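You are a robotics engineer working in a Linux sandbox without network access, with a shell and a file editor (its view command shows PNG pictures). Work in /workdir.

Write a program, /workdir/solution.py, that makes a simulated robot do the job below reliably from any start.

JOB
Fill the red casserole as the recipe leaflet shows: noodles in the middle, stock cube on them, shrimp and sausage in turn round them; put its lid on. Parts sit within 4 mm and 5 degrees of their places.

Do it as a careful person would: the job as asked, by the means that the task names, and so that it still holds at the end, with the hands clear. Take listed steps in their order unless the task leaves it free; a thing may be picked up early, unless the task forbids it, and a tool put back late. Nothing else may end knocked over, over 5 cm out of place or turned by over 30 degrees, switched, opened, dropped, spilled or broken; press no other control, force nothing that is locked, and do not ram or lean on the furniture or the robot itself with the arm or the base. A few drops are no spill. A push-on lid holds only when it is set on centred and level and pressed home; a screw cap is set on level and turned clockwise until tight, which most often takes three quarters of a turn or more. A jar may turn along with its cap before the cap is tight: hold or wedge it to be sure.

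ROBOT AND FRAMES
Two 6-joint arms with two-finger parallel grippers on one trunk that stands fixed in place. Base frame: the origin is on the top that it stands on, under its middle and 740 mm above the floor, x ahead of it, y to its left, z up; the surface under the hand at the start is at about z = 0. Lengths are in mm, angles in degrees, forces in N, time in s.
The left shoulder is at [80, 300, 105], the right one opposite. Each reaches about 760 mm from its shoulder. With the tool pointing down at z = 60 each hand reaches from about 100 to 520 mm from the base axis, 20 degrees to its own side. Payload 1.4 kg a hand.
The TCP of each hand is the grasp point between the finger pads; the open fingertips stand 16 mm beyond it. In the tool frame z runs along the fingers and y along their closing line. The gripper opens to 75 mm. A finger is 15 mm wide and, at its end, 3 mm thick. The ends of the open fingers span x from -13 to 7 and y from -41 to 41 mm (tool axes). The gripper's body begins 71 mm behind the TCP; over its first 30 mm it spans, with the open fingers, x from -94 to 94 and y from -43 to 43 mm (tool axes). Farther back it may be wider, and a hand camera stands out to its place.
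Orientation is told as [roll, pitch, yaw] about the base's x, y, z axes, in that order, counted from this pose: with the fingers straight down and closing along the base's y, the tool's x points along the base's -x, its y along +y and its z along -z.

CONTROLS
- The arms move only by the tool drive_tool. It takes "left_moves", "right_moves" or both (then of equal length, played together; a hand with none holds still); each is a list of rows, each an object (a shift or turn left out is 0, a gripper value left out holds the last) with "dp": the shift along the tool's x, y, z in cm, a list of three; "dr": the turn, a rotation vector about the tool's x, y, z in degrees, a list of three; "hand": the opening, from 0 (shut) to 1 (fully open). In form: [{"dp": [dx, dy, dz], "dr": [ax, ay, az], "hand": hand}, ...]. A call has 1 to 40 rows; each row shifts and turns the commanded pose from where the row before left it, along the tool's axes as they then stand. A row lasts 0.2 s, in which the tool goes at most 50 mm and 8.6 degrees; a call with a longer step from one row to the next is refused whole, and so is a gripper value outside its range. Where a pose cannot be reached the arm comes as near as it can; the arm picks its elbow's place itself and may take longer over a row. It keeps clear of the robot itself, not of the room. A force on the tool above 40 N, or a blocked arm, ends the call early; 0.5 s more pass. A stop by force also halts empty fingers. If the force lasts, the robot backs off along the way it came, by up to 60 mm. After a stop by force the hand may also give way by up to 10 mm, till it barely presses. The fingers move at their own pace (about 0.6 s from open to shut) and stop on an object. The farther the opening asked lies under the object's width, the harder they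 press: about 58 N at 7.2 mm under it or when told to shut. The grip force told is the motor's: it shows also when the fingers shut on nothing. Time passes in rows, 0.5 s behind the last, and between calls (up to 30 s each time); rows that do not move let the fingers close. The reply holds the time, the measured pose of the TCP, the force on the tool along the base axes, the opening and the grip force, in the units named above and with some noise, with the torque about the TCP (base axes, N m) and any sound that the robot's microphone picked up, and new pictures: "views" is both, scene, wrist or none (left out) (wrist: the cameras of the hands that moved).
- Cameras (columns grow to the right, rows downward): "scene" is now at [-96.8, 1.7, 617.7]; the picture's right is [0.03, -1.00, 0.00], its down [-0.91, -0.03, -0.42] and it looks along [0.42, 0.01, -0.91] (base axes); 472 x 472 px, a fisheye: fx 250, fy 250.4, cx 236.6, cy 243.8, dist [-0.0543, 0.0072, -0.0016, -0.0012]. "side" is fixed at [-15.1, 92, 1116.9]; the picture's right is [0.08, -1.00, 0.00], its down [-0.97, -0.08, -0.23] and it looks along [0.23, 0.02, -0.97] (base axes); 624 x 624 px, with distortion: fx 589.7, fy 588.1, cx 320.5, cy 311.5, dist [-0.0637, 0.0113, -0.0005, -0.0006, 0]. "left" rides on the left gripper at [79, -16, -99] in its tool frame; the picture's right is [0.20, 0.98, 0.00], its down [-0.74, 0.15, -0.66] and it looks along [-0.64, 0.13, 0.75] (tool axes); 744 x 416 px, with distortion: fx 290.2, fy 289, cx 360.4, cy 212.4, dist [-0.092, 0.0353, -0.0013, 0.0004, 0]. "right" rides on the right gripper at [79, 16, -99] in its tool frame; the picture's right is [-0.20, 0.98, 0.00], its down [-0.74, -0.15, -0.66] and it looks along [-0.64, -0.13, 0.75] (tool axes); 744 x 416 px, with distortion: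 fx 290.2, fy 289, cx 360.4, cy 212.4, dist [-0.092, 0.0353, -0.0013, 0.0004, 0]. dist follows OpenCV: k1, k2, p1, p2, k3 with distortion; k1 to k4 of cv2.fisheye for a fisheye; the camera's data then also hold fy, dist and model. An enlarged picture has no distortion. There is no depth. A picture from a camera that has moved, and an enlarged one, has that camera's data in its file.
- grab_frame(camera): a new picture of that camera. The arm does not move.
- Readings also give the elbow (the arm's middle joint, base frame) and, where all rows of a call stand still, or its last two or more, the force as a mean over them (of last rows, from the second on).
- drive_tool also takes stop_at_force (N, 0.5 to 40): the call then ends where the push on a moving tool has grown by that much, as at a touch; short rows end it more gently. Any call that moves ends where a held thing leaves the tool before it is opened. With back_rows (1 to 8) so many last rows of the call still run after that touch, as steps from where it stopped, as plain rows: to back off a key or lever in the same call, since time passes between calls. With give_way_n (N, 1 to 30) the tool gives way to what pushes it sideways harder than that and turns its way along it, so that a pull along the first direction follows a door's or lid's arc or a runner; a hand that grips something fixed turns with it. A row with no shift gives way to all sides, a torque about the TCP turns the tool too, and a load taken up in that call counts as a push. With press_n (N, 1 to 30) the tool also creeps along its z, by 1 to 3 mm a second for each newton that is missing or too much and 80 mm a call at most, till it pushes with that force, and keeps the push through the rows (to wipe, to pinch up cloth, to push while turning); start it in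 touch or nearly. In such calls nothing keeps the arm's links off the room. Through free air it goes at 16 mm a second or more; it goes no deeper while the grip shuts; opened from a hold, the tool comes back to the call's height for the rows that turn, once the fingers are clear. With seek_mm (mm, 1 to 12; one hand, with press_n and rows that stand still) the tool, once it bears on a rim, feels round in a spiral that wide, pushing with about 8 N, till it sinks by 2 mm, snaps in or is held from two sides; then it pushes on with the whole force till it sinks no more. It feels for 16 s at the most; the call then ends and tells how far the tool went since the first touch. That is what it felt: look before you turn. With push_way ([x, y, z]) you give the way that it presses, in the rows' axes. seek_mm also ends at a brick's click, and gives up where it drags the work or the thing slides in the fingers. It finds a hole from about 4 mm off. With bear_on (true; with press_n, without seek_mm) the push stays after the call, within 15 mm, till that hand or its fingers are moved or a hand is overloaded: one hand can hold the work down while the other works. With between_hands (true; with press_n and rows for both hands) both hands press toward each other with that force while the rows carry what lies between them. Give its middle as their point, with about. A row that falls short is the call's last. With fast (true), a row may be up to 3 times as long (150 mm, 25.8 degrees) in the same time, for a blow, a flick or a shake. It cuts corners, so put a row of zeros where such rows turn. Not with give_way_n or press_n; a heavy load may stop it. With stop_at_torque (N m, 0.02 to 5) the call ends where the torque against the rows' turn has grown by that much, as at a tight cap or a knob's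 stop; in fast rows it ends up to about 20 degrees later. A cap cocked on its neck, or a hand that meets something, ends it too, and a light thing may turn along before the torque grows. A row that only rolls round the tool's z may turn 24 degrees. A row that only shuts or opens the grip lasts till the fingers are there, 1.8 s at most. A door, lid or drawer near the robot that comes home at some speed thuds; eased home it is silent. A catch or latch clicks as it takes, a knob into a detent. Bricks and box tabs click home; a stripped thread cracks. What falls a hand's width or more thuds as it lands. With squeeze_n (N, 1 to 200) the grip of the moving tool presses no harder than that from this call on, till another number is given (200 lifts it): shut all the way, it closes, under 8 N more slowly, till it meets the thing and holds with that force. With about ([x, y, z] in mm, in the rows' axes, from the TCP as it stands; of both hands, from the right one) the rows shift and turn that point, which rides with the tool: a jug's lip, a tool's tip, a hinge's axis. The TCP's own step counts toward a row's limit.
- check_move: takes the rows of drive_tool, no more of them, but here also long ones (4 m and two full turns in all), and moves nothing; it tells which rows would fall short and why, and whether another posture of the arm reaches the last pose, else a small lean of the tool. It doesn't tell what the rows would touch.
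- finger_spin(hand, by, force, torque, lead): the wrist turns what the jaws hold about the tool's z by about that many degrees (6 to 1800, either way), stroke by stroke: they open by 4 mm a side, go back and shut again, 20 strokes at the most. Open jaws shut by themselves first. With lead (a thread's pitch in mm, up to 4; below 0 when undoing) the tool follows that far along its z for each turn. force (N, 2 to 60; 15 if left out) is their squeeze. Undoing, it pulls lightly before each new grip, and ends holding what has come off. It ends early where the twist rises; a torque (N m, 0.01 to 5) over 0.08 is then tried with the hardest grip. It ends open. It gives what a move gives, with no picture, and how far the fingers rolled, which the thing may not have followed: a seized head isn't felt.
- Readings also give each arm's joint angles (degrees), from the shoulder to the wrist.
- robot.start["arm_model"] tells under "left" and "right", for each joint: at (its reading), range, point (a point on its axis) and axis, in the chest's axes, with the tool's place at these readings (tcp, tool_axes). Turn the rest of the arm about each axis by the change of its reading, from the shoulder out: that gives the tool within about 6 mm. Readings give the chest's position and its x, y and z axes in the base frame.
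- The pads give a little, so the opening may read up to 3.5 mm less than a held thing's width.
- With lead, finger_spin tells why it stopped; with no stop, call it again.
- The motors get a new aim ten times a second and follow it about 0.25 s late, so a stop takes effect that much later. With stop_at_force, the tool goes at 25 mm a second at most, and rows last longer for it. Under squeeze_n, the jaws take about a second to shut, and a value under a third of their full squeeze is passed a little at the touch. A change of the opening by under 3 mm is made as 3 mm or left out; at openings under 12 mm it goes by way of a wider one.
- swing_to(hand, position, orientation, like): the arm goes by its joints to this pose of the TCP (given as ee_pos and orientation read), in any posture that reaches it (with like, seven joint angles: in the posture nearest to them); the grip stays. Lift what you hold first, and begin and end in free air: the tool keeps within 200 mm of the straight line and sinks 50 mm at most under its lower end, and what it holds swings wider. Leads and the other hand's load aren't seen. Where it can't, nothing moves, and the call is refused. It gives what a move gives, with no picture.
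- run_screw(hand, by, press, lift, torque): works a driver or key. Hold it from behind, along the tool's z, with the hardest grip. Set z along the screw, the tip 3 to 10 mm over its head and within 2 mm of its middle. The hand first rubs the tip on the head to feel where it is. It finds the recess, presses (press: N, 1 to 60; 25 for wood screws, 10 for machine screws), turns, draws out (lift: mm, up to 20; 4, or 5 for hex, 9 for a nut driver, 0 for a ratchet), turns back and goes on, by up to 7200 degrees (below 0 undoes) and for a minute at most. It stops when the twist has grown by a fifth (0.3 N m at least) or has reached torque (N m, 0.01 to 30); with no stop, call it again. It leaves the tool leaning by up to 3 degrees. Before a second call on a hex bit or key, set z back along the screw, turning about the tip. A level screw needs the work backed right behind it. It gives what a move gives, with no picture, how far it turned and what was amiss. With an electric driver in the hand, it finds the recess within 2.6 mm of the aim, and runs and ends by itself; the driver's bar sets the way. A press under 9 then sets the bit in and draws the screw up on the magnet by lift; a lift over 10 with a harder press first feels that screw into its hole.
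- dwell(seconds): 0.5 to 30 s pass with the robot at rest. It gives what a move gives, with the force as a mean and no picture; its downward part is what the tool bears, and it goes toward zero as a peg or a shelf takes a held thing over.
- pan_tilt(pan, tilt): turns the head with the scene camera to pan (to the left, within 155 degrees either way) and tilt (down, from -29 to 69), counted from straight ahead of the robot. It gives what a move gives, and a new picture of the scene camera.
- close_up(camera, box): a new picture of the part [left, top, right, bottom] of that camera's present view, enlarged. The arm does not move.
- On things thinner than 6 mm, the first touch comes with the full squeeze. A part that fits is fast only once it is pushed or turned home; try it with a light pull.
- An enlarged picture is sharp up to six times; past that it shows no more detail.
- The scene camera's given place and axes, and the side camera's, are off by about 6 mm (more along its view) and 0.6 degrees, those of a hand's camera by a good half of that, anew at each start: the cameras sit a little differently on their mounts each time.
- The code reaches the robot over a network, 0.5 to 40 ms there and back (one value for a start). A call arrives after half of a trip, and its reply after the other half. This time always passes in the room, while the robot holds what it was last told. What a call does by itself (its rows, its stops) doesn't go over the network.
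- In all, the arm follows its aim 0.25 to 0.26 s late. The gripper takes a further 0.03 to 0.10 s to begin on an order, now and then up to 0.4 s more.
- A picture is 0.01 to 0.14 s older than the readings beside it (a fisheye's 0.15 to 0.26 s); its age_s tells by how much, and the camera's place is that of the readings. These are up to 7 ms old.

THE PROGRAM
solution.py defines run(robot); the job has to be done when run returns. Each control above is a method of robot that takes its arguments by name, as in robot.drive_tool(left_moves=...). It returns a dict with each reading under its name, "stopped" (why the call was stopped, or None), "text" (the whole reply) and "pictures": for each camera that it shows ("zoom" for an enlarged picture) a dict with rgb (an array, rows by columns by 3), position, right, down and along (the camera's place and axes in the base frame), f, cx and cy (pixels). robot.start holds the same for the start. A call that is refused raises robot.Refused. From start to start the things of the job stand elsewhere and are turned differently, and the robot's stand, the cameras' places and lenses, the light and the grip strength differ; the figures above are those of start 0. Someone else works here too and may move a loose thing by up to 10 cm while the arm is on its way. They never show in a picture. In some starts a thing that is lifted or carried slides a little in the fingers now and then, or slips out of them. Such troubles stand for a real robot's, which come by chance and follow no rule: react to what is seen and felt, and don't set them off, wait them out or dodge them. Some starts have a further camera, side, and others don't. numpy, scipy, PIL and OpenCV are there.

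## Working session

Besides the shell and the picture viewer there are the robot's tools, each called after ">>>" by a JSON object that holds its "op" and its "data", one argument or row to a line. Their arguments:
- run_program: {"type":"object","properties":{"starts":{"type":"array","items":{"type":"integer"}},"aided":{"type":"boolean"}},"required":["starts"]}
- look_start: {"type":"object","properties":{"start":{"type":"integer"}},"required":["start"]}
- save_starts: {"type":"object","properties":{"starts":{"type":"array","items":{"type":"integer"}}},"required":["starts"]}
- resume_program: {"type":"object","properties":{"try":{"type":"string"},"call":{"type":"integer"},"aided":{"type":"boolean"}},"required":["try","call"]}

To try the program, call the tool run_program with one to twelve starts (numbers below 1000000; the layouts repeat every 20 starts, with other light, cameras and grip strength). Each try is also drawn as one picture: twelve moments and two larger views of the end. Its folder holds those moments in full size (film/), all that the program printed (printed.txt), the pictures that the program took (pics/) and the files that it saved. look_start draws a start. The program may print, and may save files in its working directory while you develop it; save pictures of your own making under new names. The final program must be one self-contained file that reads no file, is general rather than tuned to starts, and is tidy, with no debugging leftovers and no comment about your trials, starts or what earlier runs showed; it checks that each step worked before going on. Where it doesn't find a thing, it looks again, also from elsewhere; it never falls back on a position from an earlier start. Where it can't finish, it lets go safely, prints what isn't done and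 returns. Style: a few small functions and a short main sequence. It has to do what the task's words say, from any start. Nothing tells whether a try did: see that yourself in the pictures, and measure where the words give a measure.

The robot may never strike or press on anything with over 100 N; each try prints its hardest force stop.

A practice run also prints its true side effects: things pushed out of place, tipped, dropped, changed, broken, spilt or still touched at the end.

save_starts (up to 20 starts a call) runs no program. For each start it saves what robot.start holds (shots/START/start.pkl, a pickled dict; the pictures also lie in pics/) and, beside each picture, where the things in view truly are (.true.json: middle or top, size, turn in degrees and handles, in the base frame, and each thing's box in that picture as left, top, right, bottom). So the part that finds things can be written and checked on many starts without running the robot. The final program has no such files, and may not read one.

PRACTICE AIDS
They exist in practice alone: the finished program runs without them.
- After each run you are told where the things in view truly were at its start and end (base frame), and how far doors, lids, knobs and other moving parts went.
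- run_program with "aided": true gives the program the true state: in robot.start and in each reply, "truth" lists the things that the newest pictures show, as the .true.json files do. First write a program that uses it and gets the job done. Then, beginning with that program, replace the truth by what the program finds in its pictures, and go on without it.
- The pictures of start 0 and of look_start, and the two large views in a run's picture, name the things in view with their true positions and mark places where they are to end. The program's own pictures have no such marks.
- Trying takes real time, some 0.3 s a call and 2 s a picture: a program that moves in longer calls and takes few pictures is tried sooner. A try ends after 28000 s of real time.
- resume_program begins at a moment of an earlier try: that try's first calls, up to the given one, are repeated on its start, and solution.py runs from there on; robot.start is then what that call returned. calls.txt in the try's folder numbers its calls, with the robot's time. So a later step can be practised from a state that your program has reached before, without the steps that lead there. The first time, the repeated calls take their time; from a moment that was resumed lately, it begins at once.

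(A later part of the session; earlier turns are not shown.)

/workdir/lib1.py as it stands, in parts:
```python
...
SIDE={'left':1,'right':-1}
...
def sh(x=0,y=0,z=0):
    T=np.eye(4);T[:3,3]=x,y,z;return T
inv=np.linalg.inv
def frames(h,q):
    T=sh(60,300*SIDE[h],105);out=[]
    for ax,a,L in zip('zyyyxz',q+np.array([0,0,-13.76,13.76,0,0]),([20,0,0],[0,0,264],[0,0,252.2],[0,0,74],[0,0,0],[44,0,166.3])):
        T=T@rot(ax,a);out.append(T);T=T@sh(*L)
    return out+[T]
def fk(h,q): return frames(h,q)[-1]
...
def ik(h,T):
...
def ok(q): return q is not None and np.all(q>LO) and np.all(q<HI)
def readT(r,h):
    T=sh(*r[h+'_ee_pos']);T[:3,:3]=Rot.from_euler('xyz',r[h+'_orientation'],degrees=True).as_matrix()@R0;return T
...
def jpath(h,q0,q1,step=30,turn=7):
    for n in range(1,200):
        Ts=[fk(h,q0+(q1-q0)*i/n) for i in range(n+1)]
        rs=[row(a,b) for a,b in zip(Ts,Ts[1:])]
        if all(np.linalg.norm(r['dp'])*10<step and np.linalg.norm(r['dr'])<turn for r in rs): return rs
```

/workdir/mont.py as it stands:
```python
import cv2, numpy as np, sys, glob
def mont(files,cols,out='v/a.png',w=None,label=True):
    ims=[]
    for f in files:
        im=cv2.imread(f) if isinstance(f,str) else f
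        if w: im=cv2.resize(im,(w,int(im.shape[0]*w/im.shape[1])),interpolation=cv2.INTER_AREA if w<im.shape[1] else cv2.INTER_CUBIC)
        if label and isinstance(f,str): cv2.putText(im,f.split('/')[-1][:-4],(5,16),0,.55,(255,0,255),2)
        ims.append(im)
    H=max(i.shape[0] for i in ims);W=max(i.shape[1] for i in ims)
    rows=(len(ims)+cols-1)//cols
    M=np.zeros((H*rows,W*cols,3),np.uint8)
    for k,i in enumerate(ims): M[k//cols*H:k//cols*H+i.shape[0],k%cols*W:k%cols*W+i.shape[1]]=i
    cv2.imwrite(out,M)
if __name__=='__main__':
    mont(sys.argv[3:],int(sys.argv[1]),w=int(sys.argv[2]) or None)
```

>>> {"op": "run_program", "data": {
  "starts": [10],
  "aided": true
}}

```text
start 10: the program ran to its end; ended at 325 s after 166 calls; force stops 0; side effects: none; picture: runs/006_start10/film.png
truly, at the start (base frame, mm): red casserole middle [297.0, 0.0, 34.0], turned -87.0 degrees; boiled shrimp middle [190.0, -168.0, 16.0], turned 112.0 degrees; smoked sausage chunk middle [397.0, -286.0, 23.0], turned 1.0 degrees; boiled shrimp middle [211.0, -247.0, 16.0], turned 12.0 degrees; smoked sausage chunk middle [298.0, -262.0, 23.0], turned 91.0 degrees; boiled shrimp middle [271.0, -182.0, 16.0], turned 92.0 degrees; smoked sausage chunk middle [468.0, -300.0, 23.0], turned 76.0 degrees; boiled shrimp middle [609.0, -235.0, 7.0], turned -172.0 degrees; smoked sausage chunk middle [340.0, -313.0, 23.0], turned 3.0 degrees; half noodle block middle [352.0, -206.0, 21.0], turned -1.0 degrees; half noodle block middle [434.0, -204.0, 21.0], turned 5.0 degrees; stock cube middle [592.0, -340.0, 10.0], turned -80.0 degrees; casserole lid middle [301.0, 262.0, 29.0], turned 3.0 degrees; white prep board middle [325.0, -242.0, 5.0], turned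 -88.0 degrees; green pepper square middle [327.0, -404.0, 11.0], turned -90.0 degrees; three-armed spreader middle [419.0, -435.0, 14.0], turned -90.0 degrees
truly, at the end (base frame, mm): red casserole middle [297.0, 0.0, 34.0], turned -87.0 degrees; boiled shrimp middle [190.0, -168.0, 16.0], turned 112.0 degrees; smoked sausage chunk middle [397.0, -286.0, 23.0], turned 1.0 degrees; boiled shrimp middle [211.0, -247.0, 16.0], turned 12.0 degrees; smoked sausage chunk middle [298.0, -262.0, 23.0], turned 91.0 degrees; boiled shrimp middle [271.0, -182.0, 16.0], turned 92.0 degrees; smoked sausage chunk middle [468.0, -300.0, 23.0], turned 76.0 degrees; boiled shrimp middle [609.0, -235.0, 7.0], turned -172.0 degrees; smoked sausage chunk middle [340.0, -313.0, 23.0], turned 3.0 degrees; half noodle block middle [352.0, -206.0, 21.0], turned -1.0 degrees; half noodle block middle [434.0, -204.0, 21.0], turned 5.0 degrees; stock cube middle [592.0, -340.0, 10.0], turned -80.0 degrees; casserole lid middle [301.0, 262.0, 29.0], turned 3.0 degrees; pepper jar middle [281.0, 425.0, 40.0], turned -65.0 degrees; cayenne jar middle [201.0, 425.0, 40.0], turned -90.0 degrees; sausage round middle [265.0, -404.0, 17.0], turned -81.0 degrees
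```

```bash
cd /workdir; cat > cam.py <<'E'
import numpy as np, cv2
def KD(c): return np.array([[c['f'],0,c['cx']],[0,c.get('fy',c['f']),c['cy']],[0,0,1]]),np.array(c.get('dist',[0]*5),float)
def camT(c):
    T=np.eye(4);R=np.array([c['right'],c['down'],c['along']]).T;u,_,vt=np.linalg.svd(R);T[:3,:3]=u@vt;T[:3,3]=c['position'];return T
def nrm(c,uv):
    uv=np.array(uv,float).reshape(-1,1,2);K,D=KD(c)
    if c.get('model')=='fisheye': n=cv2.fisheye.undistortPoints(uv,K,D)
    else: n=cv2.undistortPointsIter(uv,K,D,None,None,(3,30,1e-6))
    n=n.reshape(-1,2);return np.c_[n,np.ones(len(n))]
def proj(c,P,T=None):
    T=camT(c) if T is None else T
    Q=(np.array(P,float).reshape(-1,3)-T[:3,3])@T[:3,:3];K,D=KD(c)
    if c.get('model')=='fisheye': return cv2.fisheye.projectPoints(Q.reshape(-1,1,3),np.zeros(3),np.zeros(3),K,D)[0].reshape(-1,2)
    return cv2.projectPoints(Q,np.zeros(3),np.zeros(3),K,D)[0].reshape(-1,2)
def onz(c,uv,z,T=None):
    T=camT(c) if T is None else T
    v=nrm(c,uv)@T[:3,:3].T;p=T[:3,3];return p+v*((z-p[2])/v[:,2:])
E
python3 - <<'E'
from lib1 import *
from cam import *
from mont import mont
np.set_printoptions(precision=2,suppress=True,linewidth=150)
D=pickle.load(open('runs/006_start10/log.pkl','rb'));L=D['log']
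ims=[]
for e in L:
    h=e['h']
    if h in SIDE and h in e['r']['pictures']:
        c=e['r']['pictures'][h];im=c['rgb'][...,::-1].copy()
        a=np.linspace(0,2*np.pi,90)
        P=np.c_[297+110*np.cos(a),110*np.sin(a),68+0*a];T=camT(c)
        P=P[((P-T[:3,3])@T[:3,2])>60]
        for u in proj(c,P): cv2.circle(im,tuple(np.int32(u)),1,(0,255,0),-1)
        ims.append(im)
        if len(ims)%8==0: print(h,(inv(readT(e['r'],h))@T)[:3].ravel(), ik(h,readT(e['r'],h))-e['cmd'])
mont(ims[0:6]+ims[40:46],3,w=600)
E
```

```text
left [  0.2   -0.74  -0.64  79.56   0.98   0.15   0.13 -16.16  -0.    -0.66   0.75 -98.99] [ 0.58 -0.69  0.68  1.38  1.17  0.69]
left [  0.2   -0.74  -0.64  78.39   0.98   0.15   0.13 -16.49   0.    -0.66   0.75 -98.36] [-0.12  1.58 -0.99 -0.48  1.01  0.95]
left [  0.2   -0.74  -0.64  79.53   0.98   0.15   0.13 -15.91  -0.    -0.66   0.75 -98.44] [-0.39  1.06 -0.92  1.37  0.27 -0.82]
left [  0.2   -0.74  -0.64  78.53   0.98   0.15   0.13 -15.85   0.    -0.66   0.75 -98.8 ] [ 0.81 -1.23  1.01  1.22  0.99  0.93]
left [  0.2   -0.74  -0.64  79.21   0.98   0.15   0.13 -16.26  -0.    -0.66   0.75 -98.5 ] [ 0.03 -1.07  0.84  0.92  0.8  -0.32]
right [  -0.2    -0.74   -0.64   78.12    0.98   -0.15   -0.13   16.86    0.     -0.66    0.75 -100.52] [-0.36  1.61 -0.22 -1.44 -1.05  0.72]
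right [  -0.2    -0.74   -0.64   77.46    0.98   -0.15   -0.13   16.27    0.     -0.66    0.75 -100.93] [ 0.31  1.81 -0.75  0.84  1.13  0.76]
right [  -0.2    -0.74   -0.64   78.88    0.98   -0.15   -0.13   17.47   -0.     -0.66    0.75 -100.97] [-0.33  0.96  1.12  0.94 -0.98  0.89]
right [  -0.2    -0.74   -0.64   77.66    0.98   -0.15   -0.13   16.33    0.     -0.66    0.76 -100.86] [-0.33 -0.78 -0.78 -0.82 -1.05  0.74]
right [  -0.2    -0.74   -0.64   80.07    0.98   -0.15   -0.13   17.13   -0.     -0.66    0.75 -101.05] [ 0.22  1.53 -1.26 -0.78  1.22  0.54]
```

View /workdir/v/a.png

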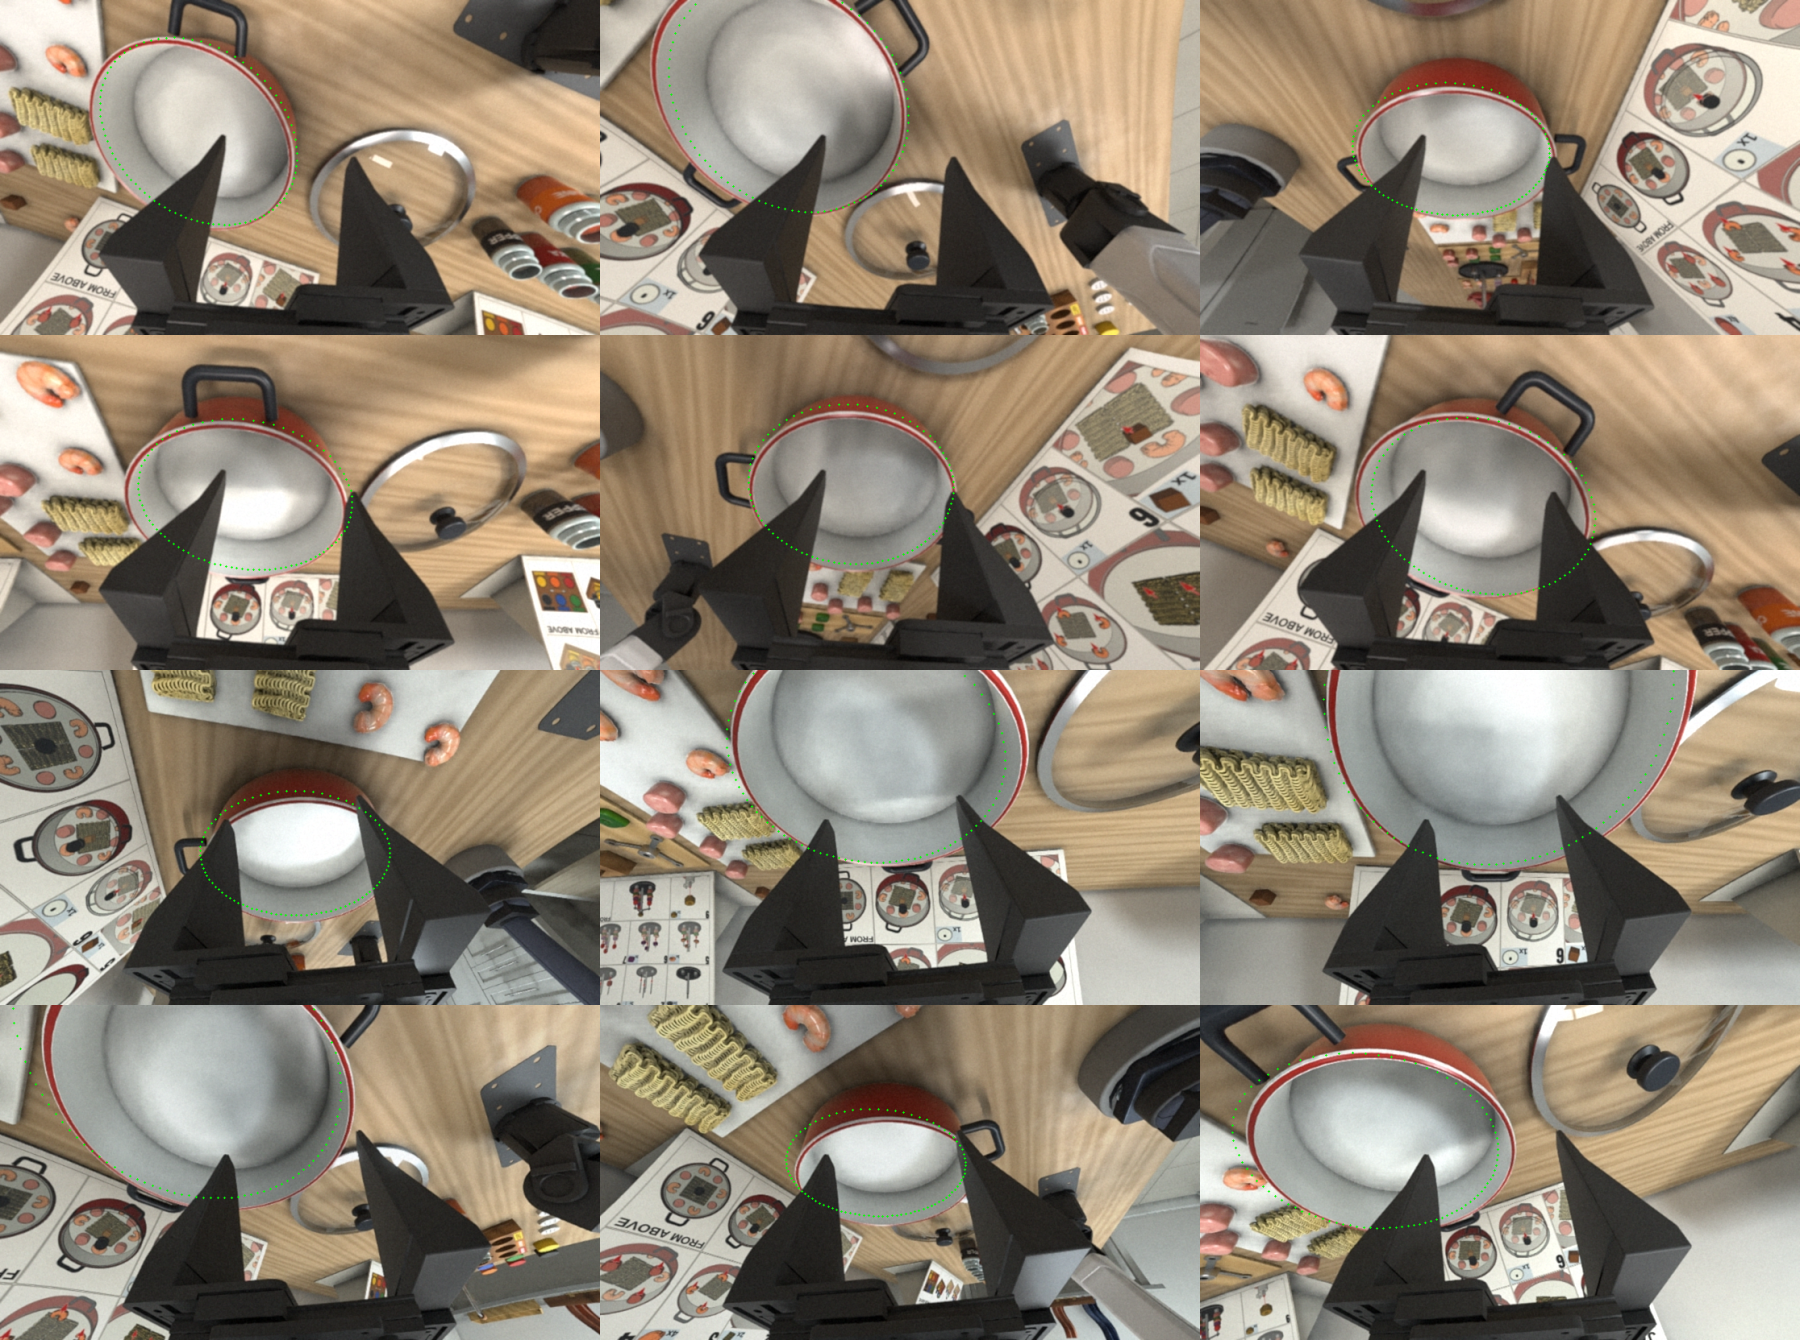

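```bash
cd /workdir; cat > ring.py <<'E'
from lib1 import *
from cam import *
from scipy.optimize import least_squares
from scipy.ndimage import map_coordinates
def se3(v):
    T=sh(*v[:3]);T[:3,:3]=Rot.from_rotvec(v[3:],degrees=True).as_matrix();return T
def vec(T): return np.r_[T[:3,3],Rot.from_matrix(T[:3,:3]).as_rotvec(degrees=True)]
def ridge(rgb):
    f=cv2.GaussianBlur(rgb.astype(np.float32),(0,0),.7)
    red=(f[...,0]-(f[...,1]+f[...,2])/2)/(f.sum(2)+30)
    return red
def ringpts(c,T,C,R=110,Z=68,span=14,n=240):
    """red line points found along radial directions"""
    red=ridge(c['rgb'])
    a=np.linspace(0,2*np.pi,n,endpoint=False);s=np.arange(-span-6,span+6.01,.25)
    P=np.stack([C[0]+np.outer(np.cos(a),R+s),C[1]+np.outer(np.sin(a),R+s),np.full((n,len(s)),Z)],-1)
    Q=(P-T[:3,3])@T[:3,:3]
    front=(Q[...,2]>20)&(np.hypot(Q[...,0],Q[...,1])<1.9*Q[...,2])
    uv=proj(c,P,T).reshape(n,len(s),2);uv[~front]=-99
    v=cv2.remap(red,np.float32(uv[...,0]),np.float32(uv[...,1]),cv2.INTER_LINEAR,borderValue=np.nan)
    w=13
    sc=v[:,w:-w]-np.maximum(v[:,:-2*w],v[:,2*w:])
    sc=np.nan_to_num(sc,nan=-1)
    out=[]
    for i in range(n):
        k=sc[i].argmax()
        if sc[i,k]<.05: continue
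        seg=v[i,k:k+2*w+1];wt=np.clip(seg-max(seg[0],seg[-1]),0,None)
        kk=k+(wt*np.arange(len(seg))).sum()/wt.sum()
        out.append([np.interp(kk,np.arange(len(s)),uv[i,:,j]) for j in (0,1)])
    return np.array(out).reshape(-1,2)
def ringres(N,T,C,R=110,Z=68):
    v=N@T[:3,:3].T;p=T[:3,3];t=(Z-p[2])/v[:,2:];X=p+v*t
    d=X[:,:2]-C[:2];r=np.hypot(*d.T);e=np.c_[d/r[:,None],0*r]
    tang=np.c_[-e[:,1],e[:,0],0*r];n=np.cross(tang,v);n/=np.linalg.norm(n,axis=1)[:,None]
    return (r-R)*np.abs((n*e).sum(1))/t[:,0]*290   # px
def fitring(c,C,T=None,R=110):
    T0=camT(c);T=T0 if T is None else T;x=vec(inv(T0)@T)
    for span,fs in ((28,6),(12,2),(4,.6),(3,.4)):
        uv=ringpts(c,T,C,R,span=span);N=nrm(c,uv)
        s=least_squares(lambda x:np.r_[ringres(N,T0@se3(x),C,R),x[:3]/30,x[3:]/10],x,loss='cauchy',f_scale=fs);x=s.x;T=T0@se3(x)
    res=ringres(N,T,C,R);k=np.abs(res)<1
    return T,uv[k],res[k].std()
E
python3 - <<'E'
from ring import *
from mont import mont
np.set_printoptions(precision=2,suppress=True,linewidth=150)
D=pickle.load(open('runs/006_start10/log.pkl','rb'));L=D['log']
C=np.array([297.,0]);ims=[];out=[]
for e in L:
    h=e['h']
    if h in SIDE and h in e['r']['pictures']:
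        c=e['r']['pictures'][h]
        T,uv,sd=fitring(c,C)
        Tr=readT(e['r'],h)
        out.append(dict(h=h,c={k:v for k,v in c.items() if k!='rgb'},uv=uv,T=T,Tr=Tr,cmd=e['cmd'],r={k:v for k,v in e['r'].items() if k!='pictures'}))
        M=inv(Tr)@camT(c)
        if len(out)%4==0: print(h,len(uv),round(sd,2),vec(Tr@M@inv(camT(c))@T@inv(M)@inv(Tr)@sh(*Tr[:3,3]))[3:],(T@inv(M))[:3,3]-Tr[:3,3],ik(h,Tr),'mount',vec(M))
        im=c['rgb'][...,::-1].copy()
        for u in uv: cv2.circle(im,tuple(np.int32(u+.5)),1,(0,255,0),-1)
        ims.append(im)
pickle.dump(out,open('rings10.pkl','wb'))
mont(ims[0:3]+ims[40:43],3,w=600)
E
```

```text
left 6 0.49 [0. 0. 0.] [-0.  0. -0.] [-58.69  10.51  88.62  79.77  -3.76 -54.29] mount [ 78.85 -16.24 -98.69 -34.41 -28.03  74.68]
left 7 0.58 [0. 0. 0.] [-0.  0. -0.] [-59.21  14.48  87.13  66.3   -5.59  -5.89] mount [ 79.56 -16.16 -98.99 -34.45 -28.02  74.71]
left 5 0.58 [ 0.  0. -0.] [-0.  0. -0.] [-46.8   20.37  79.38  71.68  -0.76  84.96] mount [ 79.57 -16.66 -98.8  -34.4  -27.81  74.77]
left 8 0.67 [0. 0. 0.] [-0.  0.  0.] [-42.03  18.94  79.44  86.41   4.03 -91.39] mount [ 78.39 -16.49 -98.36 -34.35 -28.06  74.64]
left 7 0.63 [0. 0. 0.] [-0.  0. -0.] [-41.23 -11.81 111.23  66.82  -1.55 -32.47] mount [ 79.11 -15.98 -98.77 -34.4  -27.99  74.64]
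left 6 0.49 [0. 0. 0.] [-0.  0. -0.] [-48.31   0.64  98.7   68.96  -5.48   2.06] mount [ 79.53 -15.91 -98.44 -34.43 -28.01  74.74]
left 10 0.57 [0. 0. 0.] [-0.  0. -0.] [-38.89   0.77  98.18  78.45  12.37 -63.76] mount [ 78.76 -15.74 -98.82 -34.35 -28.03  74.71]
left 9 0.51 [0. 0. 0.] [-0.  0. -0.] [-62.57  15.66  75.63  82.47   6.73 -72.55] mount [ 78.53 -15.85 -98.8  -34.34 -28.07  74.68]
left 11 0.6 [ 0. -0.  0.] [ 0.  0. -0.] [-71.07   5.18  97.07  72.24 -10.01  46.44] mount [ 79.48 -16.58 -98.36 -34.48 -27.86  74.72]
left 4 0.44 [ 0.  0. -0.] [-0.  0. -0.] [-49.34   8.27  91.33  80.92  -3.44   9.77] mount [ 79.21 -16.26 -98.5  -34.49 -27.95  74.73]
right 6 0.55 [-0. -0. -0.] [ 0. -0. -0.] [59.44 25.1  69.19 77.05 -4.6  -3.23] mount [  78.14   17.57 -100.41  -29.42  -36.32   96.74]
right 4 0.51 [-0. -0. -0.] [ 0. -0. -0.] [ 52.6   20.86  80.95  83.98   6.02 -40.55] mount [  78.12   16.86 -100.52  -29.43  -36.34   96.71]
right 7 0.59 [-0.  0.  0.] [-0. -0. -0.] [ 57.4   35.09  55.33  82.66   7.07 -55.79] mount [  77.85   16.38 -100.67  -29.43  -36.21   96.79]
right 3 0.51 [-0. -0.  0.] [-0. -0. -0.] [ 40.71  10.11  94.22  65.91  -1.14 -84.22] mount [  77.46   16.27 -100.93  -29.4   -36.25   96.77]
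right 13 0.61 [-0.  0. -0.] [ 0. -0.  0.] [48.63 24.69 64.24 80.5   0.82 86.73] mount [  80.06   17.32 -100.82  -29.6   -36.27   96.81]
right 5 0.55 [-0.  0. -0.] [-0. -0. -0.] [ 53.02  -1.72 103.14  78.15   7.64  32.83] mount [  78.88   17.47 -100.97  -29.57  -36.28   96.76]
right 8 0.58 [-0. -0. -0.] [ 0. -0. -0.] [ 40.4    8.67  93.23  75.9  -12.37 -95.3 ] mount [  77.66   16.28 -100.43  -29.36  -36.26   96.81]
right 6 0.51 [-0. -0. -0.] [ 0. -0. -0.] [ 69.21  12.7   92.43  82.37   9.84 -63.87] mount [  77.66   16.33 -100.86  -29.35  -36.19   96.79]
right 6 0.49 [-0.  0. -0.] [ 0. -0. -0.] [ 66.06  20.42  75.41  81.64   2.68 -10.55] mount [  77.89   17.05 -100.65  -29.35  -36.3    96.78]
right 3 0.55 [-0. -0. -0.] [ 0. -0.  0.] [45.26  2.41 97.57 86.05  5.31 53.79] mount [  80.07   17.13 -101.05  -29.64  -36.33   96.83]
numpy/_core/_methods.py:222: RuntimeWarning: Degrees of freedom <= 0 for slice
  ret = _var(a, axis=axis, dtype=dtype, out=out, ddof=ddof,
numpy/_core/_methods.py:180: RuntimeWarning: invalid value encountered in divide
  arrmean = um.true_divide(arrmean, div, out=arrmean,
numpy/_core/_methods.py:214: RuntimeWarning: invalid value encountered in scalar divide
  ret = ret.dtype.type(ret / rcount)
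```

View /workdir/v/a.png

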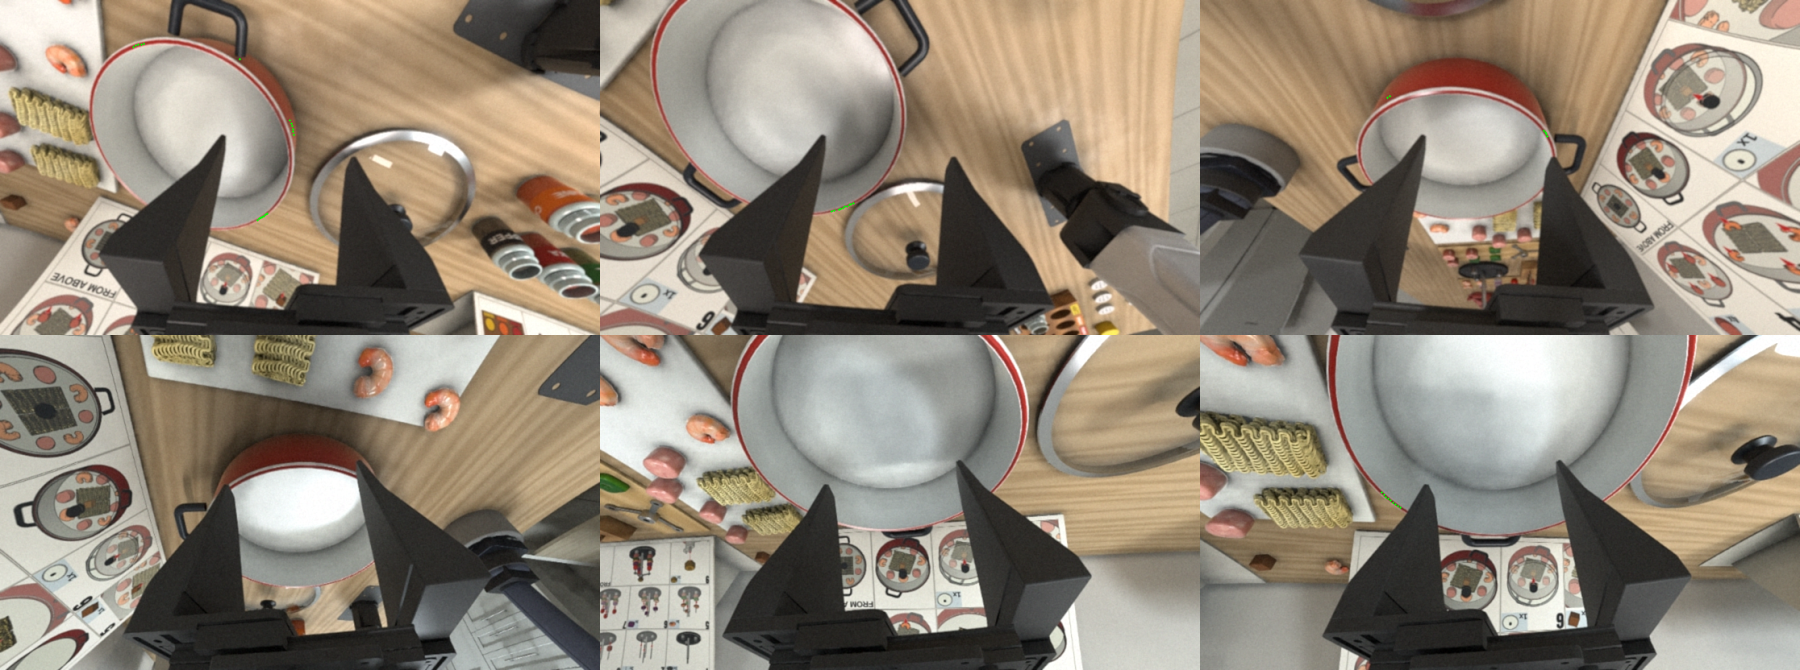

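```bash
cd /workdir; sed -i 's/x=vec(inv(T0)@T)$/x=np.round(vec(inv(T0)@T),3)/' ring.py
cat > exrings.py <<'E'
from ring import *
from mont import mont
import sys
np.set_printoptions(precision=2,suppress=True,linewidth=150)
def extract(run,verbose=True):
  D=pickle.load(open(f'runs/{run}/log.pkl','rb'));L=D['log']
  C=[np.array(t['centre'][:2]) for t in D['start']['truth'] if t['name']=='red casserole'][0];ims=[];out=[]
  for e in L:
    h=e['h']
    if h in SIDE and h in e['r']['pictures']:
        c=e['r']['pictures'][h]
        T,uv,sd=fitring(c,C)
        Tr=readT(e['r'],h)
        out.append(dict(h=h,C=C,c={k:v for k,v in c.items() if k!='rgb'},uv=uv,T=T,Tr=Tr,cmd=e['cmd'],r={k:v for k,v in e['r'].items() if k!='pictures'}))
        M=inv(Tr)@camT(c)
        if verbose and len(out)%4==0: print(h,len(uv),round(sd,2),vec(T@inv(camT(c)))[3:],(T@inv(M))[:3,3]-Tr[:3,3],ik(h,Tr))
        im=c['rgb'][...,::-1].copy()
        for u in uv: cv2.circle(im,tuple(np.int32(u+.5)),1,(0,255,0),-1)
        ims.append(im)
  pickle.dump(out,open(f'rings_{run}.pkl','wb'))
  return ims
if __name__=='__main__':
  ims=extract(sys.argv[1]);n=len(ims)//2
  mont(ims[0:3]+ims[n:n+3],3,w=600)
E
python3 exrings.py 006_start10
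```

```text
left 143 0.17 [1.33 1.29 0.77] [-2.4   5.07 -4.94] [-58.69  10.51  88.62  79.77  -3.76 -54.29]
left 152 0.2 [1.56 1.2  1.21] [-0.61  8.9  -6.57] [-59.21  14.48  87.13  66.3   -5.59  -5.89]
left 130 0.13 [ 0.35  1.64 -0.11] [ 2.71  8.28 -5.65] [-46.8   20.37  79.38  71.68  -0.76  84.96]
left 138 0.19 [ 0.9   1.95 -0.29] [-2.47 -0.58 -2.49] [-42.03  18.94  79.44  86.41   4.03 -91.39]
left 160 0.22 [ 0.97  1.64 -0.16] [-6.33  3.91 -4.7 ] [-41.23 -11.81 111.23  66.82  -1.55 -32.47]
left 149 0.11 [0.92 1.37 0.27] [-4.68  6.73 -5.48] [-48.31   0.64  98.7   68.96  -5.48   2.06]
left 158 0.12 [ 0.8  1.5 -0. ] [-4.9   2.09 -2.45] [-38.89   0.77  98.18  78.45  12.37 -63.76]
left 68 0.2 [2.53 1.24 0.21] [-2.27  4.87 -4.38] [-62.57  15.66  75.63  82.47   6.73 -72.55]
left 160 0.2 [1.43 1.15 1.45] [ 2.6   8.06 -5.89] [-71.07   5.18  97.07  72.24 -10.01  46.44]
left 100 0.14 [0.6  1.36 0.43] [-4.12  6.59 -3.53] [-49.34   8.27  91.33  80.92  -3.44   9.77]
right 139 0.14 [-1.76  1.15 -1.36] [  1.75 -10.22  -4.86] [59.44 25.1  69.19 77.05 -4.6  -3.23]
right 113 0.14 [-1.15  0.09 -1.46] [ 6.52 -6.28 -3.95] [ 52.6   20.86  80.95  83.98   6.02 -40.55]
right 142 0.13 [-1.01  0.95  0.3 ] [-2.68 -4.67 -5.76] [ 57.4   35.09  55.33  82.66   7.07 -55.79]
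right 68 0.13 [-1.55  1.8  -1.54] [ 2.99 -3.81 -5.23] [ 40.71  10.11  94.22  65.91  -1.14 -84.22]
right 159 0.13 [-1.42  0.75 -0.08] [ 0.83 -5.78 -6.43] [48.63 24.69 64.24 80.5   0.82 86.73]
right 166 0.11 [-0.91  0.22 -2.96] [ 6.87 -8.86 -3.86] [ 53.02  -1.72 103.14  78.15   7.64  32.83]
right 147 0.16 [-2.47  1.93 -1.39] [ 3.07 -6.72 -3.78] [ 40.4    8.67  93.23  75.9  -12.37 -95.3 ]
right 193 0.09 [-1.1  -0.66 -1.05] [  6.89 -13.25  -3.4 ] [ 69.21  12.7   92.43  82.37   9.84 -63.87]
right 182 0.12 [-1.5   0.55 -1.97] [  2.32 -11.65  -4.48] [ 66.06  20.42  75.41  81.64   2.68 -10.55]
right 70 0.11 [-1.39 -0.59 -1.86] [10.44 -7.97 -3.44] [45.26  2.41 97.57 86.05  5.31 53.79]
```

View /workdir/v/a.png

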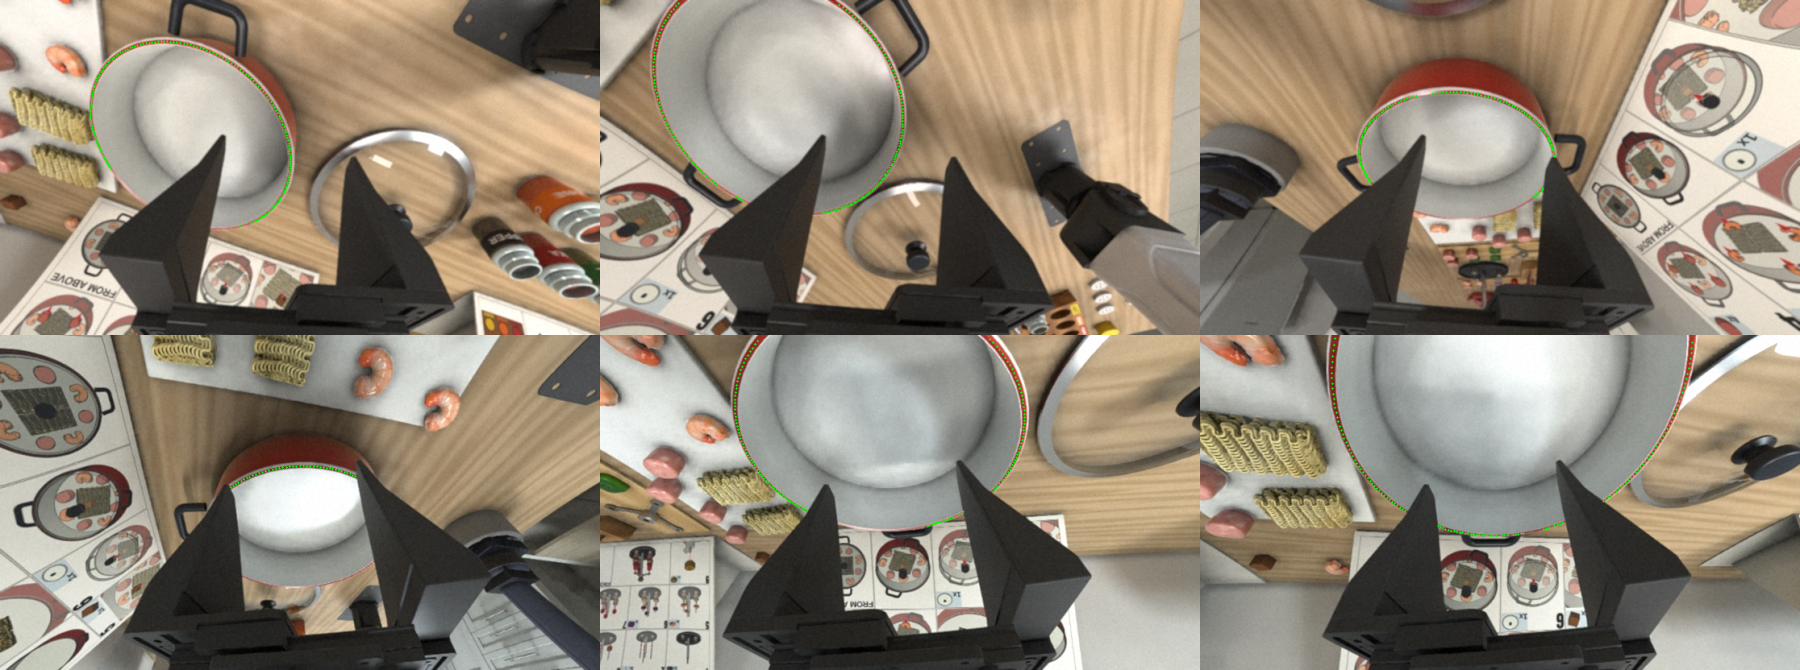

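```bash
cd /workdir; cat > fitm.py <<'E'
from ring import *
import sys
np.set_printoptions(precision=2,suppress=True,linewidth=170)
def grav(h,q):
    F=frames(h,q)
    pts=[(F[1]@[0,0,132,1],1.5),(F[2]@[0,0,126,1],1.0),(F[3]@[0,0,50,1],.45),(F[4]@[0,0,30,1],.4),(F[5]@[10,0,80,1],.7)]
    t=np.zeros(6)
    for j,ax in enumerate((2,1,1,1,0,2)):
        for k,(p,m) in enumerate(pts):
            if k+1>=j: t[j]+=np.cross(p[:3]-F[j][:3,3],[0,0,-9.81*m])@F[j][:3,ax]/1000
    return t
def load(run,h):
    O=[o for o in pickle.load(open(f'rings_{run}.pkl','rb')) if o['h']==h]
    for o in O:
        o['N']=nrm(o['c'],o['uv'][::4]);o['q']=ik(h,o['Tr']);o['g']=grav(h,o['q']);o['M']=inv(o['Tr'])@camT(o['c']);o['s']=o['cmd']-o['q']
    return O
GROUPS=dict(off=6,mount=6,grav=6,back=6,R=1,base=6,gain=6,ecc=12)
def unpack(x,use):
    p={k:np.zeros(n) for k,n in GROUPS.items()};i=0
    for k in use: p[k]=x[i:i+GROUPS[k]];i+=GROUPS[k]
    return p
def model(p,o):
    q=o['q'];a=np.radians(q)
    q=q+p['off']+p['grav']*o['g']+p['back']*np.clip(o['s']/.5,-1,1)+p['gain']*(q-[0,0,90,80,0,0])/100+p['ecc'][:6]*np.sin(a)+p['ecc'][6:]*np.cos(a)
    B=sh(60,300*SIDE[o['h']],64)
    return B@se3(p['base'])@inv(B)@fk(o['h'],q)@o['M']@se3(p['mount'])
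SIG=dict(off=3,mount=np.array([3,3,3,.5,.5,.5]),grav=1,back=1,R=3,base=np.array([3,3,3,.5,.5,.5]),gain=2,ecc=1)
def fit(O,use,show=True):
    def f(x):
        p=unpack(x,use)
        return np.concatenate([ringres(o['N'],model(p,o),o['C'],110+p['R'][0]) for o in O]+[p[k]/SIG[k] for k in use])
    n=sum(GROUPS[k] for k in use)
    s=least_squares(f,np.zeros(n));p=unpack(s.x,use)
    if show:
        print(use,'rms',round(s.fun[:-n].std(),3))
        for k in use: print('     ',k,p[k])
    return p
if __name__=='__main__':
  for h in SIDE:
    O=load(sys.argv[1],h);print('=====',h)
    for use in (['off','mount','R'],['off','mount','R','grav'],['off','mount','R','grav','back'],['off','mount','R','grav','back','base'],['off','mount','R','grav','back','gain']):
        fit(O,use)
E
time python3 fitm.py 006_start10
```

```text
===== left
['off', 'mount', 'R'] rms 1.467
      off [ 0.99 -0.17  1.41  0.05  0.96  0.32]
      mount [ 1.6  -2.38 -6.33 -0.28  0.01  0.37]
      R [2.33]
['off', 'mount', 'R', 'grav'] rms 1.417
      off [ 1.07  0.13 -0.51  0.61  1.06  0.37]
      mount [ 1.56 -4.22 -4.36 -0.31  0.04  0.34]
      R [2.24]
      grav [ 0.   -0.04  0.26  0.13  0.51 -4.64]
['off', 'mount', 'R', 'grav', 'back'] rms 0.781
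      off [ 0.99  0.18 -1.3   1.32  1.04  0.39]
      mount [ 0.64 -5.09  0.15  0.02  0.28  0.19]
      R [0.87]
      grav [ 0.   -0.01  0.23  0.4   1.08  0.12]
      back [-0.26 -0.04 -0.02 -0.12 -0.16 -0.12]
['off', 'mount', 'R', 'grav', 'back', 'base'] rms 0.568
      off [ 1.16 -0.09 -0.66  1.69  1.37  0.42]
      mount [ 0.7  -4.09 -0.45 -0.14  0.23  0.2 ]
      R [0.03]
      grav [ 0.    0.04  0.14  0.39  1.   -0.65]
      back [-0.23 -0.07 -0.02 -0.12 -0.15 -0.06]
      base [ 2.45 -2.82 -3.42  0.21 -0.86  0.03]
['off', 'mount', 'R', 'grav', 'back', 'gain'] rms 0.684
      off [ 0.24  0.35 -0.46  1.37  1.04  0.26]
      mount [ 0.75 -4.95  0.78 -0.06  0.24  0.27]
      R [-0.31]
      grav [-0.    0.06 -0.    0.68  2.81 -0.93]
      back [-0.23 -0.05 -0.03 -0.13 -0.16 -0.17]
      gain [-1.43 -1.13 -0.14 -0.26  1.82  0.23]
===== right
['off', 'mount', 'R'] rms 1.239
      off [-0.93  0.3   1.04  0.45  0.33  4.75]
      mount [-1.61  1.97 -2.66 -0.21  0.26  0.26]
      R [1.66]
['off', 'mount', 'R', 'grav'] rms 1.222
      off [-0.93  0.22 -0.78  0.88  0.31  4.84]
      mount [-1.75  0.53 -0.75 -0.14  0.3   0.15]
      R [1.57]
      grav [-0.    0.    0.27  0.02  0.78  1.11]
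['off', 'mount', 'R', 'grav', 'back'] rms 0.691
      off [-1.03  0.31 -0.73  1.38  0.21  4.58]
      mount [-0.63 -0.77  2.38 -0.13  0.05  0.26]
      R [0.51]
      grav [ 0.    0.02  0.12  0.48  0.84 -1.81]
      back [-0.23 -0.07 -0.03 -0.09 -0.15  0.05]
['off', 'mount', 'R', 'grav', 'back', 'base'] rms 0.527
      off [-1.08  0.71 -0.27  1.47  0.04  4.44]
      mount [-0.6   0.43  1.8  -0.1   0.05  0.37]
      R [0.23]
      grav [ 0.    0.04  0.03  0.53  0.69 -0.95]
      back [-0.23 -0.1  -0.03 -0.09 -0.14  0.01]
      base [ 0.82  0.77 -2.86  0.18 -0.92 -0.03]
['off', 'mount', 'R', 'grav', 'back', 'gain'] rms 0.664
      off [-1.12  0.54 -1.06  1.45  0.22  4.58]
      mount [-0.75 -0.71  1.25 -0.14  0.06  0.27]
      R [0.97]
      grav [ 0.   -0.04  0.18  0.65  1.23 -1.44]
      back [-0.22 -0.08 -0.04 -0.09 -0.15  0.06]
      gain [0.18 1.83 0.85 1.13 0.72 0.02]
real	0m9.770s
user	0m16.047s
sys	0m0.024s
```

```bash
cd /workdir; cat > lib2.py <<'E'
class Drv:
    def __init__(s,robot):
        s.robot=robot;s.cmd={h:ik(h,readT(robot.start,h)) for h in SIDE};s.log=[]
    def go(s,h,q,hand=None,**k):
        assert ok(q),q
        rs=jpath(h,s.cmd[h],q)
        if hand is not None: rs[0]['hand']=hand
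        while len(rs)>40:
            s.robot.drive_tool(**{h+'_moves':rs[:40]});rs=rs[40:]
        r=s.robot.drive_tool(**{h+'_moves':rs})
        if r['stopped'] or 'short' in r['text']: print(r['text'][:300],r['stopped'])
        s.cmd[h]=q
        if k: r=s.robot.drive_tool(**{h+'_moves':[{}]*2},**k)
        s.log.append(dict(h=h,cmd=q,r=r))
        return r
    def zoom(s,cam,c,P,rad,tag=''):
        d=np.linalg.norm(np.array(P)-c['position']);u=proj(c,P)[0];w=rad/d*c['f']
        H,W=c['rgb'].shape[:2]
        box=[int(max(0,u[0]-w)),int(max(0,u[1]-w)),int(min(W,u[0]+w)),int(min(H,u[1]+w))]
        r=s.robot.close_up(camera=cam,box=box);s.log.append(dict(h='zoom',cam=cam,tag=tag,r=r,prev=[e for e in s.log if e['h'] in SIDE][-1]));return r
park=lambda h:np.array([SIDE[h]*30,-25,80,80,0,0.])
E
cat lib1.py cam.py lib2.py > solution.py; cat >> solution.py <<'E'
def run(robot):
    d=Drv(robot);side=robot.start['pictures']['side'];h='left'
    for a in SIDE: d.go(a,park(a))
    P=np.array([300,20,330.]);v=side['position']-P;v/=np.linalg.norm(v)
    z=np.array([.45,-1,0]);z-=v*(z@v);z/=np.linalg.norm(z)
    for name,x in (('front',-v),('sidea',np.cross(v,z)),('sideb',-np.cross(v,z))):
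        T=sh(*P);T[:3,:3]=np.c_[x,np.cross(z,x),z]
        q=ik(h,T);print(name,q)
        for hand in (1,.45):
            d.go(h,q,hand=hand,views='wrist')
            d.zoom('side',side,P-70*z,130,name)
            if hand<1 or name=='front': d.zoom('side',side,P-25*z,65,name)
    pickle.dump(dict(log=d.log,start=robot.start),open('log.pkl','wb'))
E
python3 - <<'E'
from solution import *
P=np.array([300,20,330.]);v=np.array([-15,92,1117])-P;v/=np.linalg.norm(v)
z=np.array([.45,-1,0]);z-=v*(z@v);z/=np.linalg.norm(z)
for name,x in (('front',-v),('sidea',np.cross(v,z)),('sideb',-np.cross(v,z))):
        T=sh(*P);T[:3,:3]=np.c_[x,np.cross(z,x),z]
        q=ik('left',T);print(name,q,ok(q))
E
```

```text
front [-36.36972848 -30.5921305  138.19580503 -32.59683919  32.6836004
  10.36401717] True
sidea [-44.68936304 -28.81498685 149.62337454 -44.66694663  24.62500557
 102.7240216 ] True
sideb [-26.37891429 -18.74437406 138.45260801 -46.82606049  42.28821734
 -83.11431466] True
```

>>> {"op": "run_program", "data": {
  "starts": [0],
  "aided": true
}}

```text
start 0: the program ran to its end; ended at 28 s after 24 calls; force stops 0; side effects: none; picture: runs/007_start0/film.png
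truly, at the start (base frame, mm): red casserole middle [271.0, 150.0, 34.0], turned -90.0 degrees; boiled shrimp middle [155.0, -26.0, 16.0], turned -69.0 degrees; smoked sausage chunk middle [89.0, -162.0, 17.0], turned -84.0 degrees; boiled shrimp middle [121.0, -96.0, 16.0], turned 137.0 degrees; smoked sausage chunk middle [212.0, -174.0, 23.0], turned -115.0 degrees; boiled shrimp middle [211.0, -24.0, 16.0], turned 91.0 degrees; smoked sausage chunk middle [311.0, -167.0, 23.0], turned 121.0 degrees; boiled shrimp middle [215.0, -99.0, 16.0], turned 171.0 degrees; smoked sausage chunk middle [273.0, -97.0, 23.0], turned -4.0 degrees; half noodle block middle [571.0, -150.0, 12.0], turned 147.0 degrees; half noodle block middle [363.0, -69.0, 21.0], turned -111.0 degrees; stock cube middle [365.0, -204.0, 11.0], turned 9.0 degrees; casserole lid middle [247.0, 407.0, 29.0], turned 87.0 degrees; three-armed spreader middle [369.0, -285.0, 14.0], turned -90.0 degrees; steel skewer middle [383.0, -407.0, 70.0], turned -90.0 degrees; green pepper square middle [277.0, -316.0, 11.0], turned -81.0 degrees
truly, at the end (base frame, mm): red casserole middle [271.0, 150.0, 34.0], turned -90.0 degrees; boiled shrimp middle [155.0, -26.0, 16.0], turned -69.0 degrees; smoked sausage chunk middle [89.0, -162.0, 17.0], turned -84.0 degrees; boiled shrimp middle [121.0, -96.0, 16.0], turned 137.0 degrees; smoked sausage chunk middle [212.0, -174.0, 23.0], turned -115.0 degrees; boiled shrimp middle [211.0, -24.0, 16.0], turned 91.0 degrees; smoked sausage chunk middle [311.0, -167.0, 23.0], turned 121.0 degrees; boiled shrimp middle [215.0, -99.0, 16.0], turned 171.0 degrees; smoked sausage chunk middle [273.0, -97.0, 23.0], turned -4.0 degrees; half noodle block middle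 [571.0, -150.0, 12.0], turned 147.0 degrees; half noodle block middle [363.0, -69.0, 21.0], turned -111.0 degrees; stock cube middle [365.0, -204.0, 11.0], turned 9.0 degrees; casserole lid middle [247.0, 407.0, 29.0], turned 87.0 degrees; steel skewer middle [383.0, -407.0, 70.0], turned -90.0 degrees; steel skewer middle [382.0, -452.0, 70.0], turned -90.0 degrees; steel skewer middle [382.0, -494.0, 70.0], turned -90.0 degrees
front [-36.36900912 -30.59119784 138.19898818 -32.60502148  32.68680151
  10.36959752]
sidea [-44.68691614 -28.81109866 149.62605747 -44.67732432  24.63002214
 102.72983548]
sideb [-26.37812238 -18.74176429 138.45289549 -46.83385787  42.29127421
 -83.10985132]
```

```bash
cd /workdir; python3 - <<'E'
from ring import *
from mont import mont
D=pickle.load(open('runs/007_start0/log.pkl','rb'));ims=[]
for e in D['log']:
    if e['h']=='zoom':
        c=e['r']['pictures']['zoom'];T=readT(e['prev']['r'],'left')
        # resample on the tool plane through the TCP that faces the camera
        u=np.arange(-110,110,.35);w=np.arange(-190,35,.35)
        if c['f']>2500: u=np.arange(-55,55,.175);w=np.arange(-85,27.5,.175)
        U,W=np.meshgrid(u,w);ax=1 if e['tag']=='front' else 0
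        P=np.zeros(U.shape+(3,));P[...,ax]=U;P[...,2]=W
        uv=proj(c,P.reshape(-1,3)@T[:3,:3].T+T[:3,3]).reshape(U.shape+(2,)).astype(np.float32)
        im=cv2.remap(c['rgb'][...,::-1],uv[...,0],uv[...,1],cv2.INTER_CUBIC)
        im=np.uint8(255*(im/255.)**.6);st=20 if c['f']<2500 else 10
        for a in range(-100,101,st):
            k=int((a-u[0])/(u[1]-u[0]));cv2.line(im,(k,0),(k,700),(255,200,0),1);cv2.putText(im,str(a),(k,12),0,.4,(0,0,255),1)
        for a in range(-180,41,st):
            k=int((a-w[0])/(u[1]-u[0]));cv2.line(im,(0,k),(700,k),(255,200,0),1);cv2.putText(im,str(a),(0,k),0,.4,(0,0,255),1)
        print(e['tag'],c['f'],e['prev']['r']['left_opening']);ims.append(im)
mont([ims[i] for i in (0,1,3,5,6,9)],3)
E
```

```text
front 2025.4 75.0
front 4052.7 75.0
front 2025.4 33.7
front 4052.7 33.7
sidea 2025.4 75.0
sidea 2025.4 33.4
sidea 4052.7 33.4
sideb 2025.4 75.0
sideb 2025.4 33.4
sideb 4052.7 33.4
```

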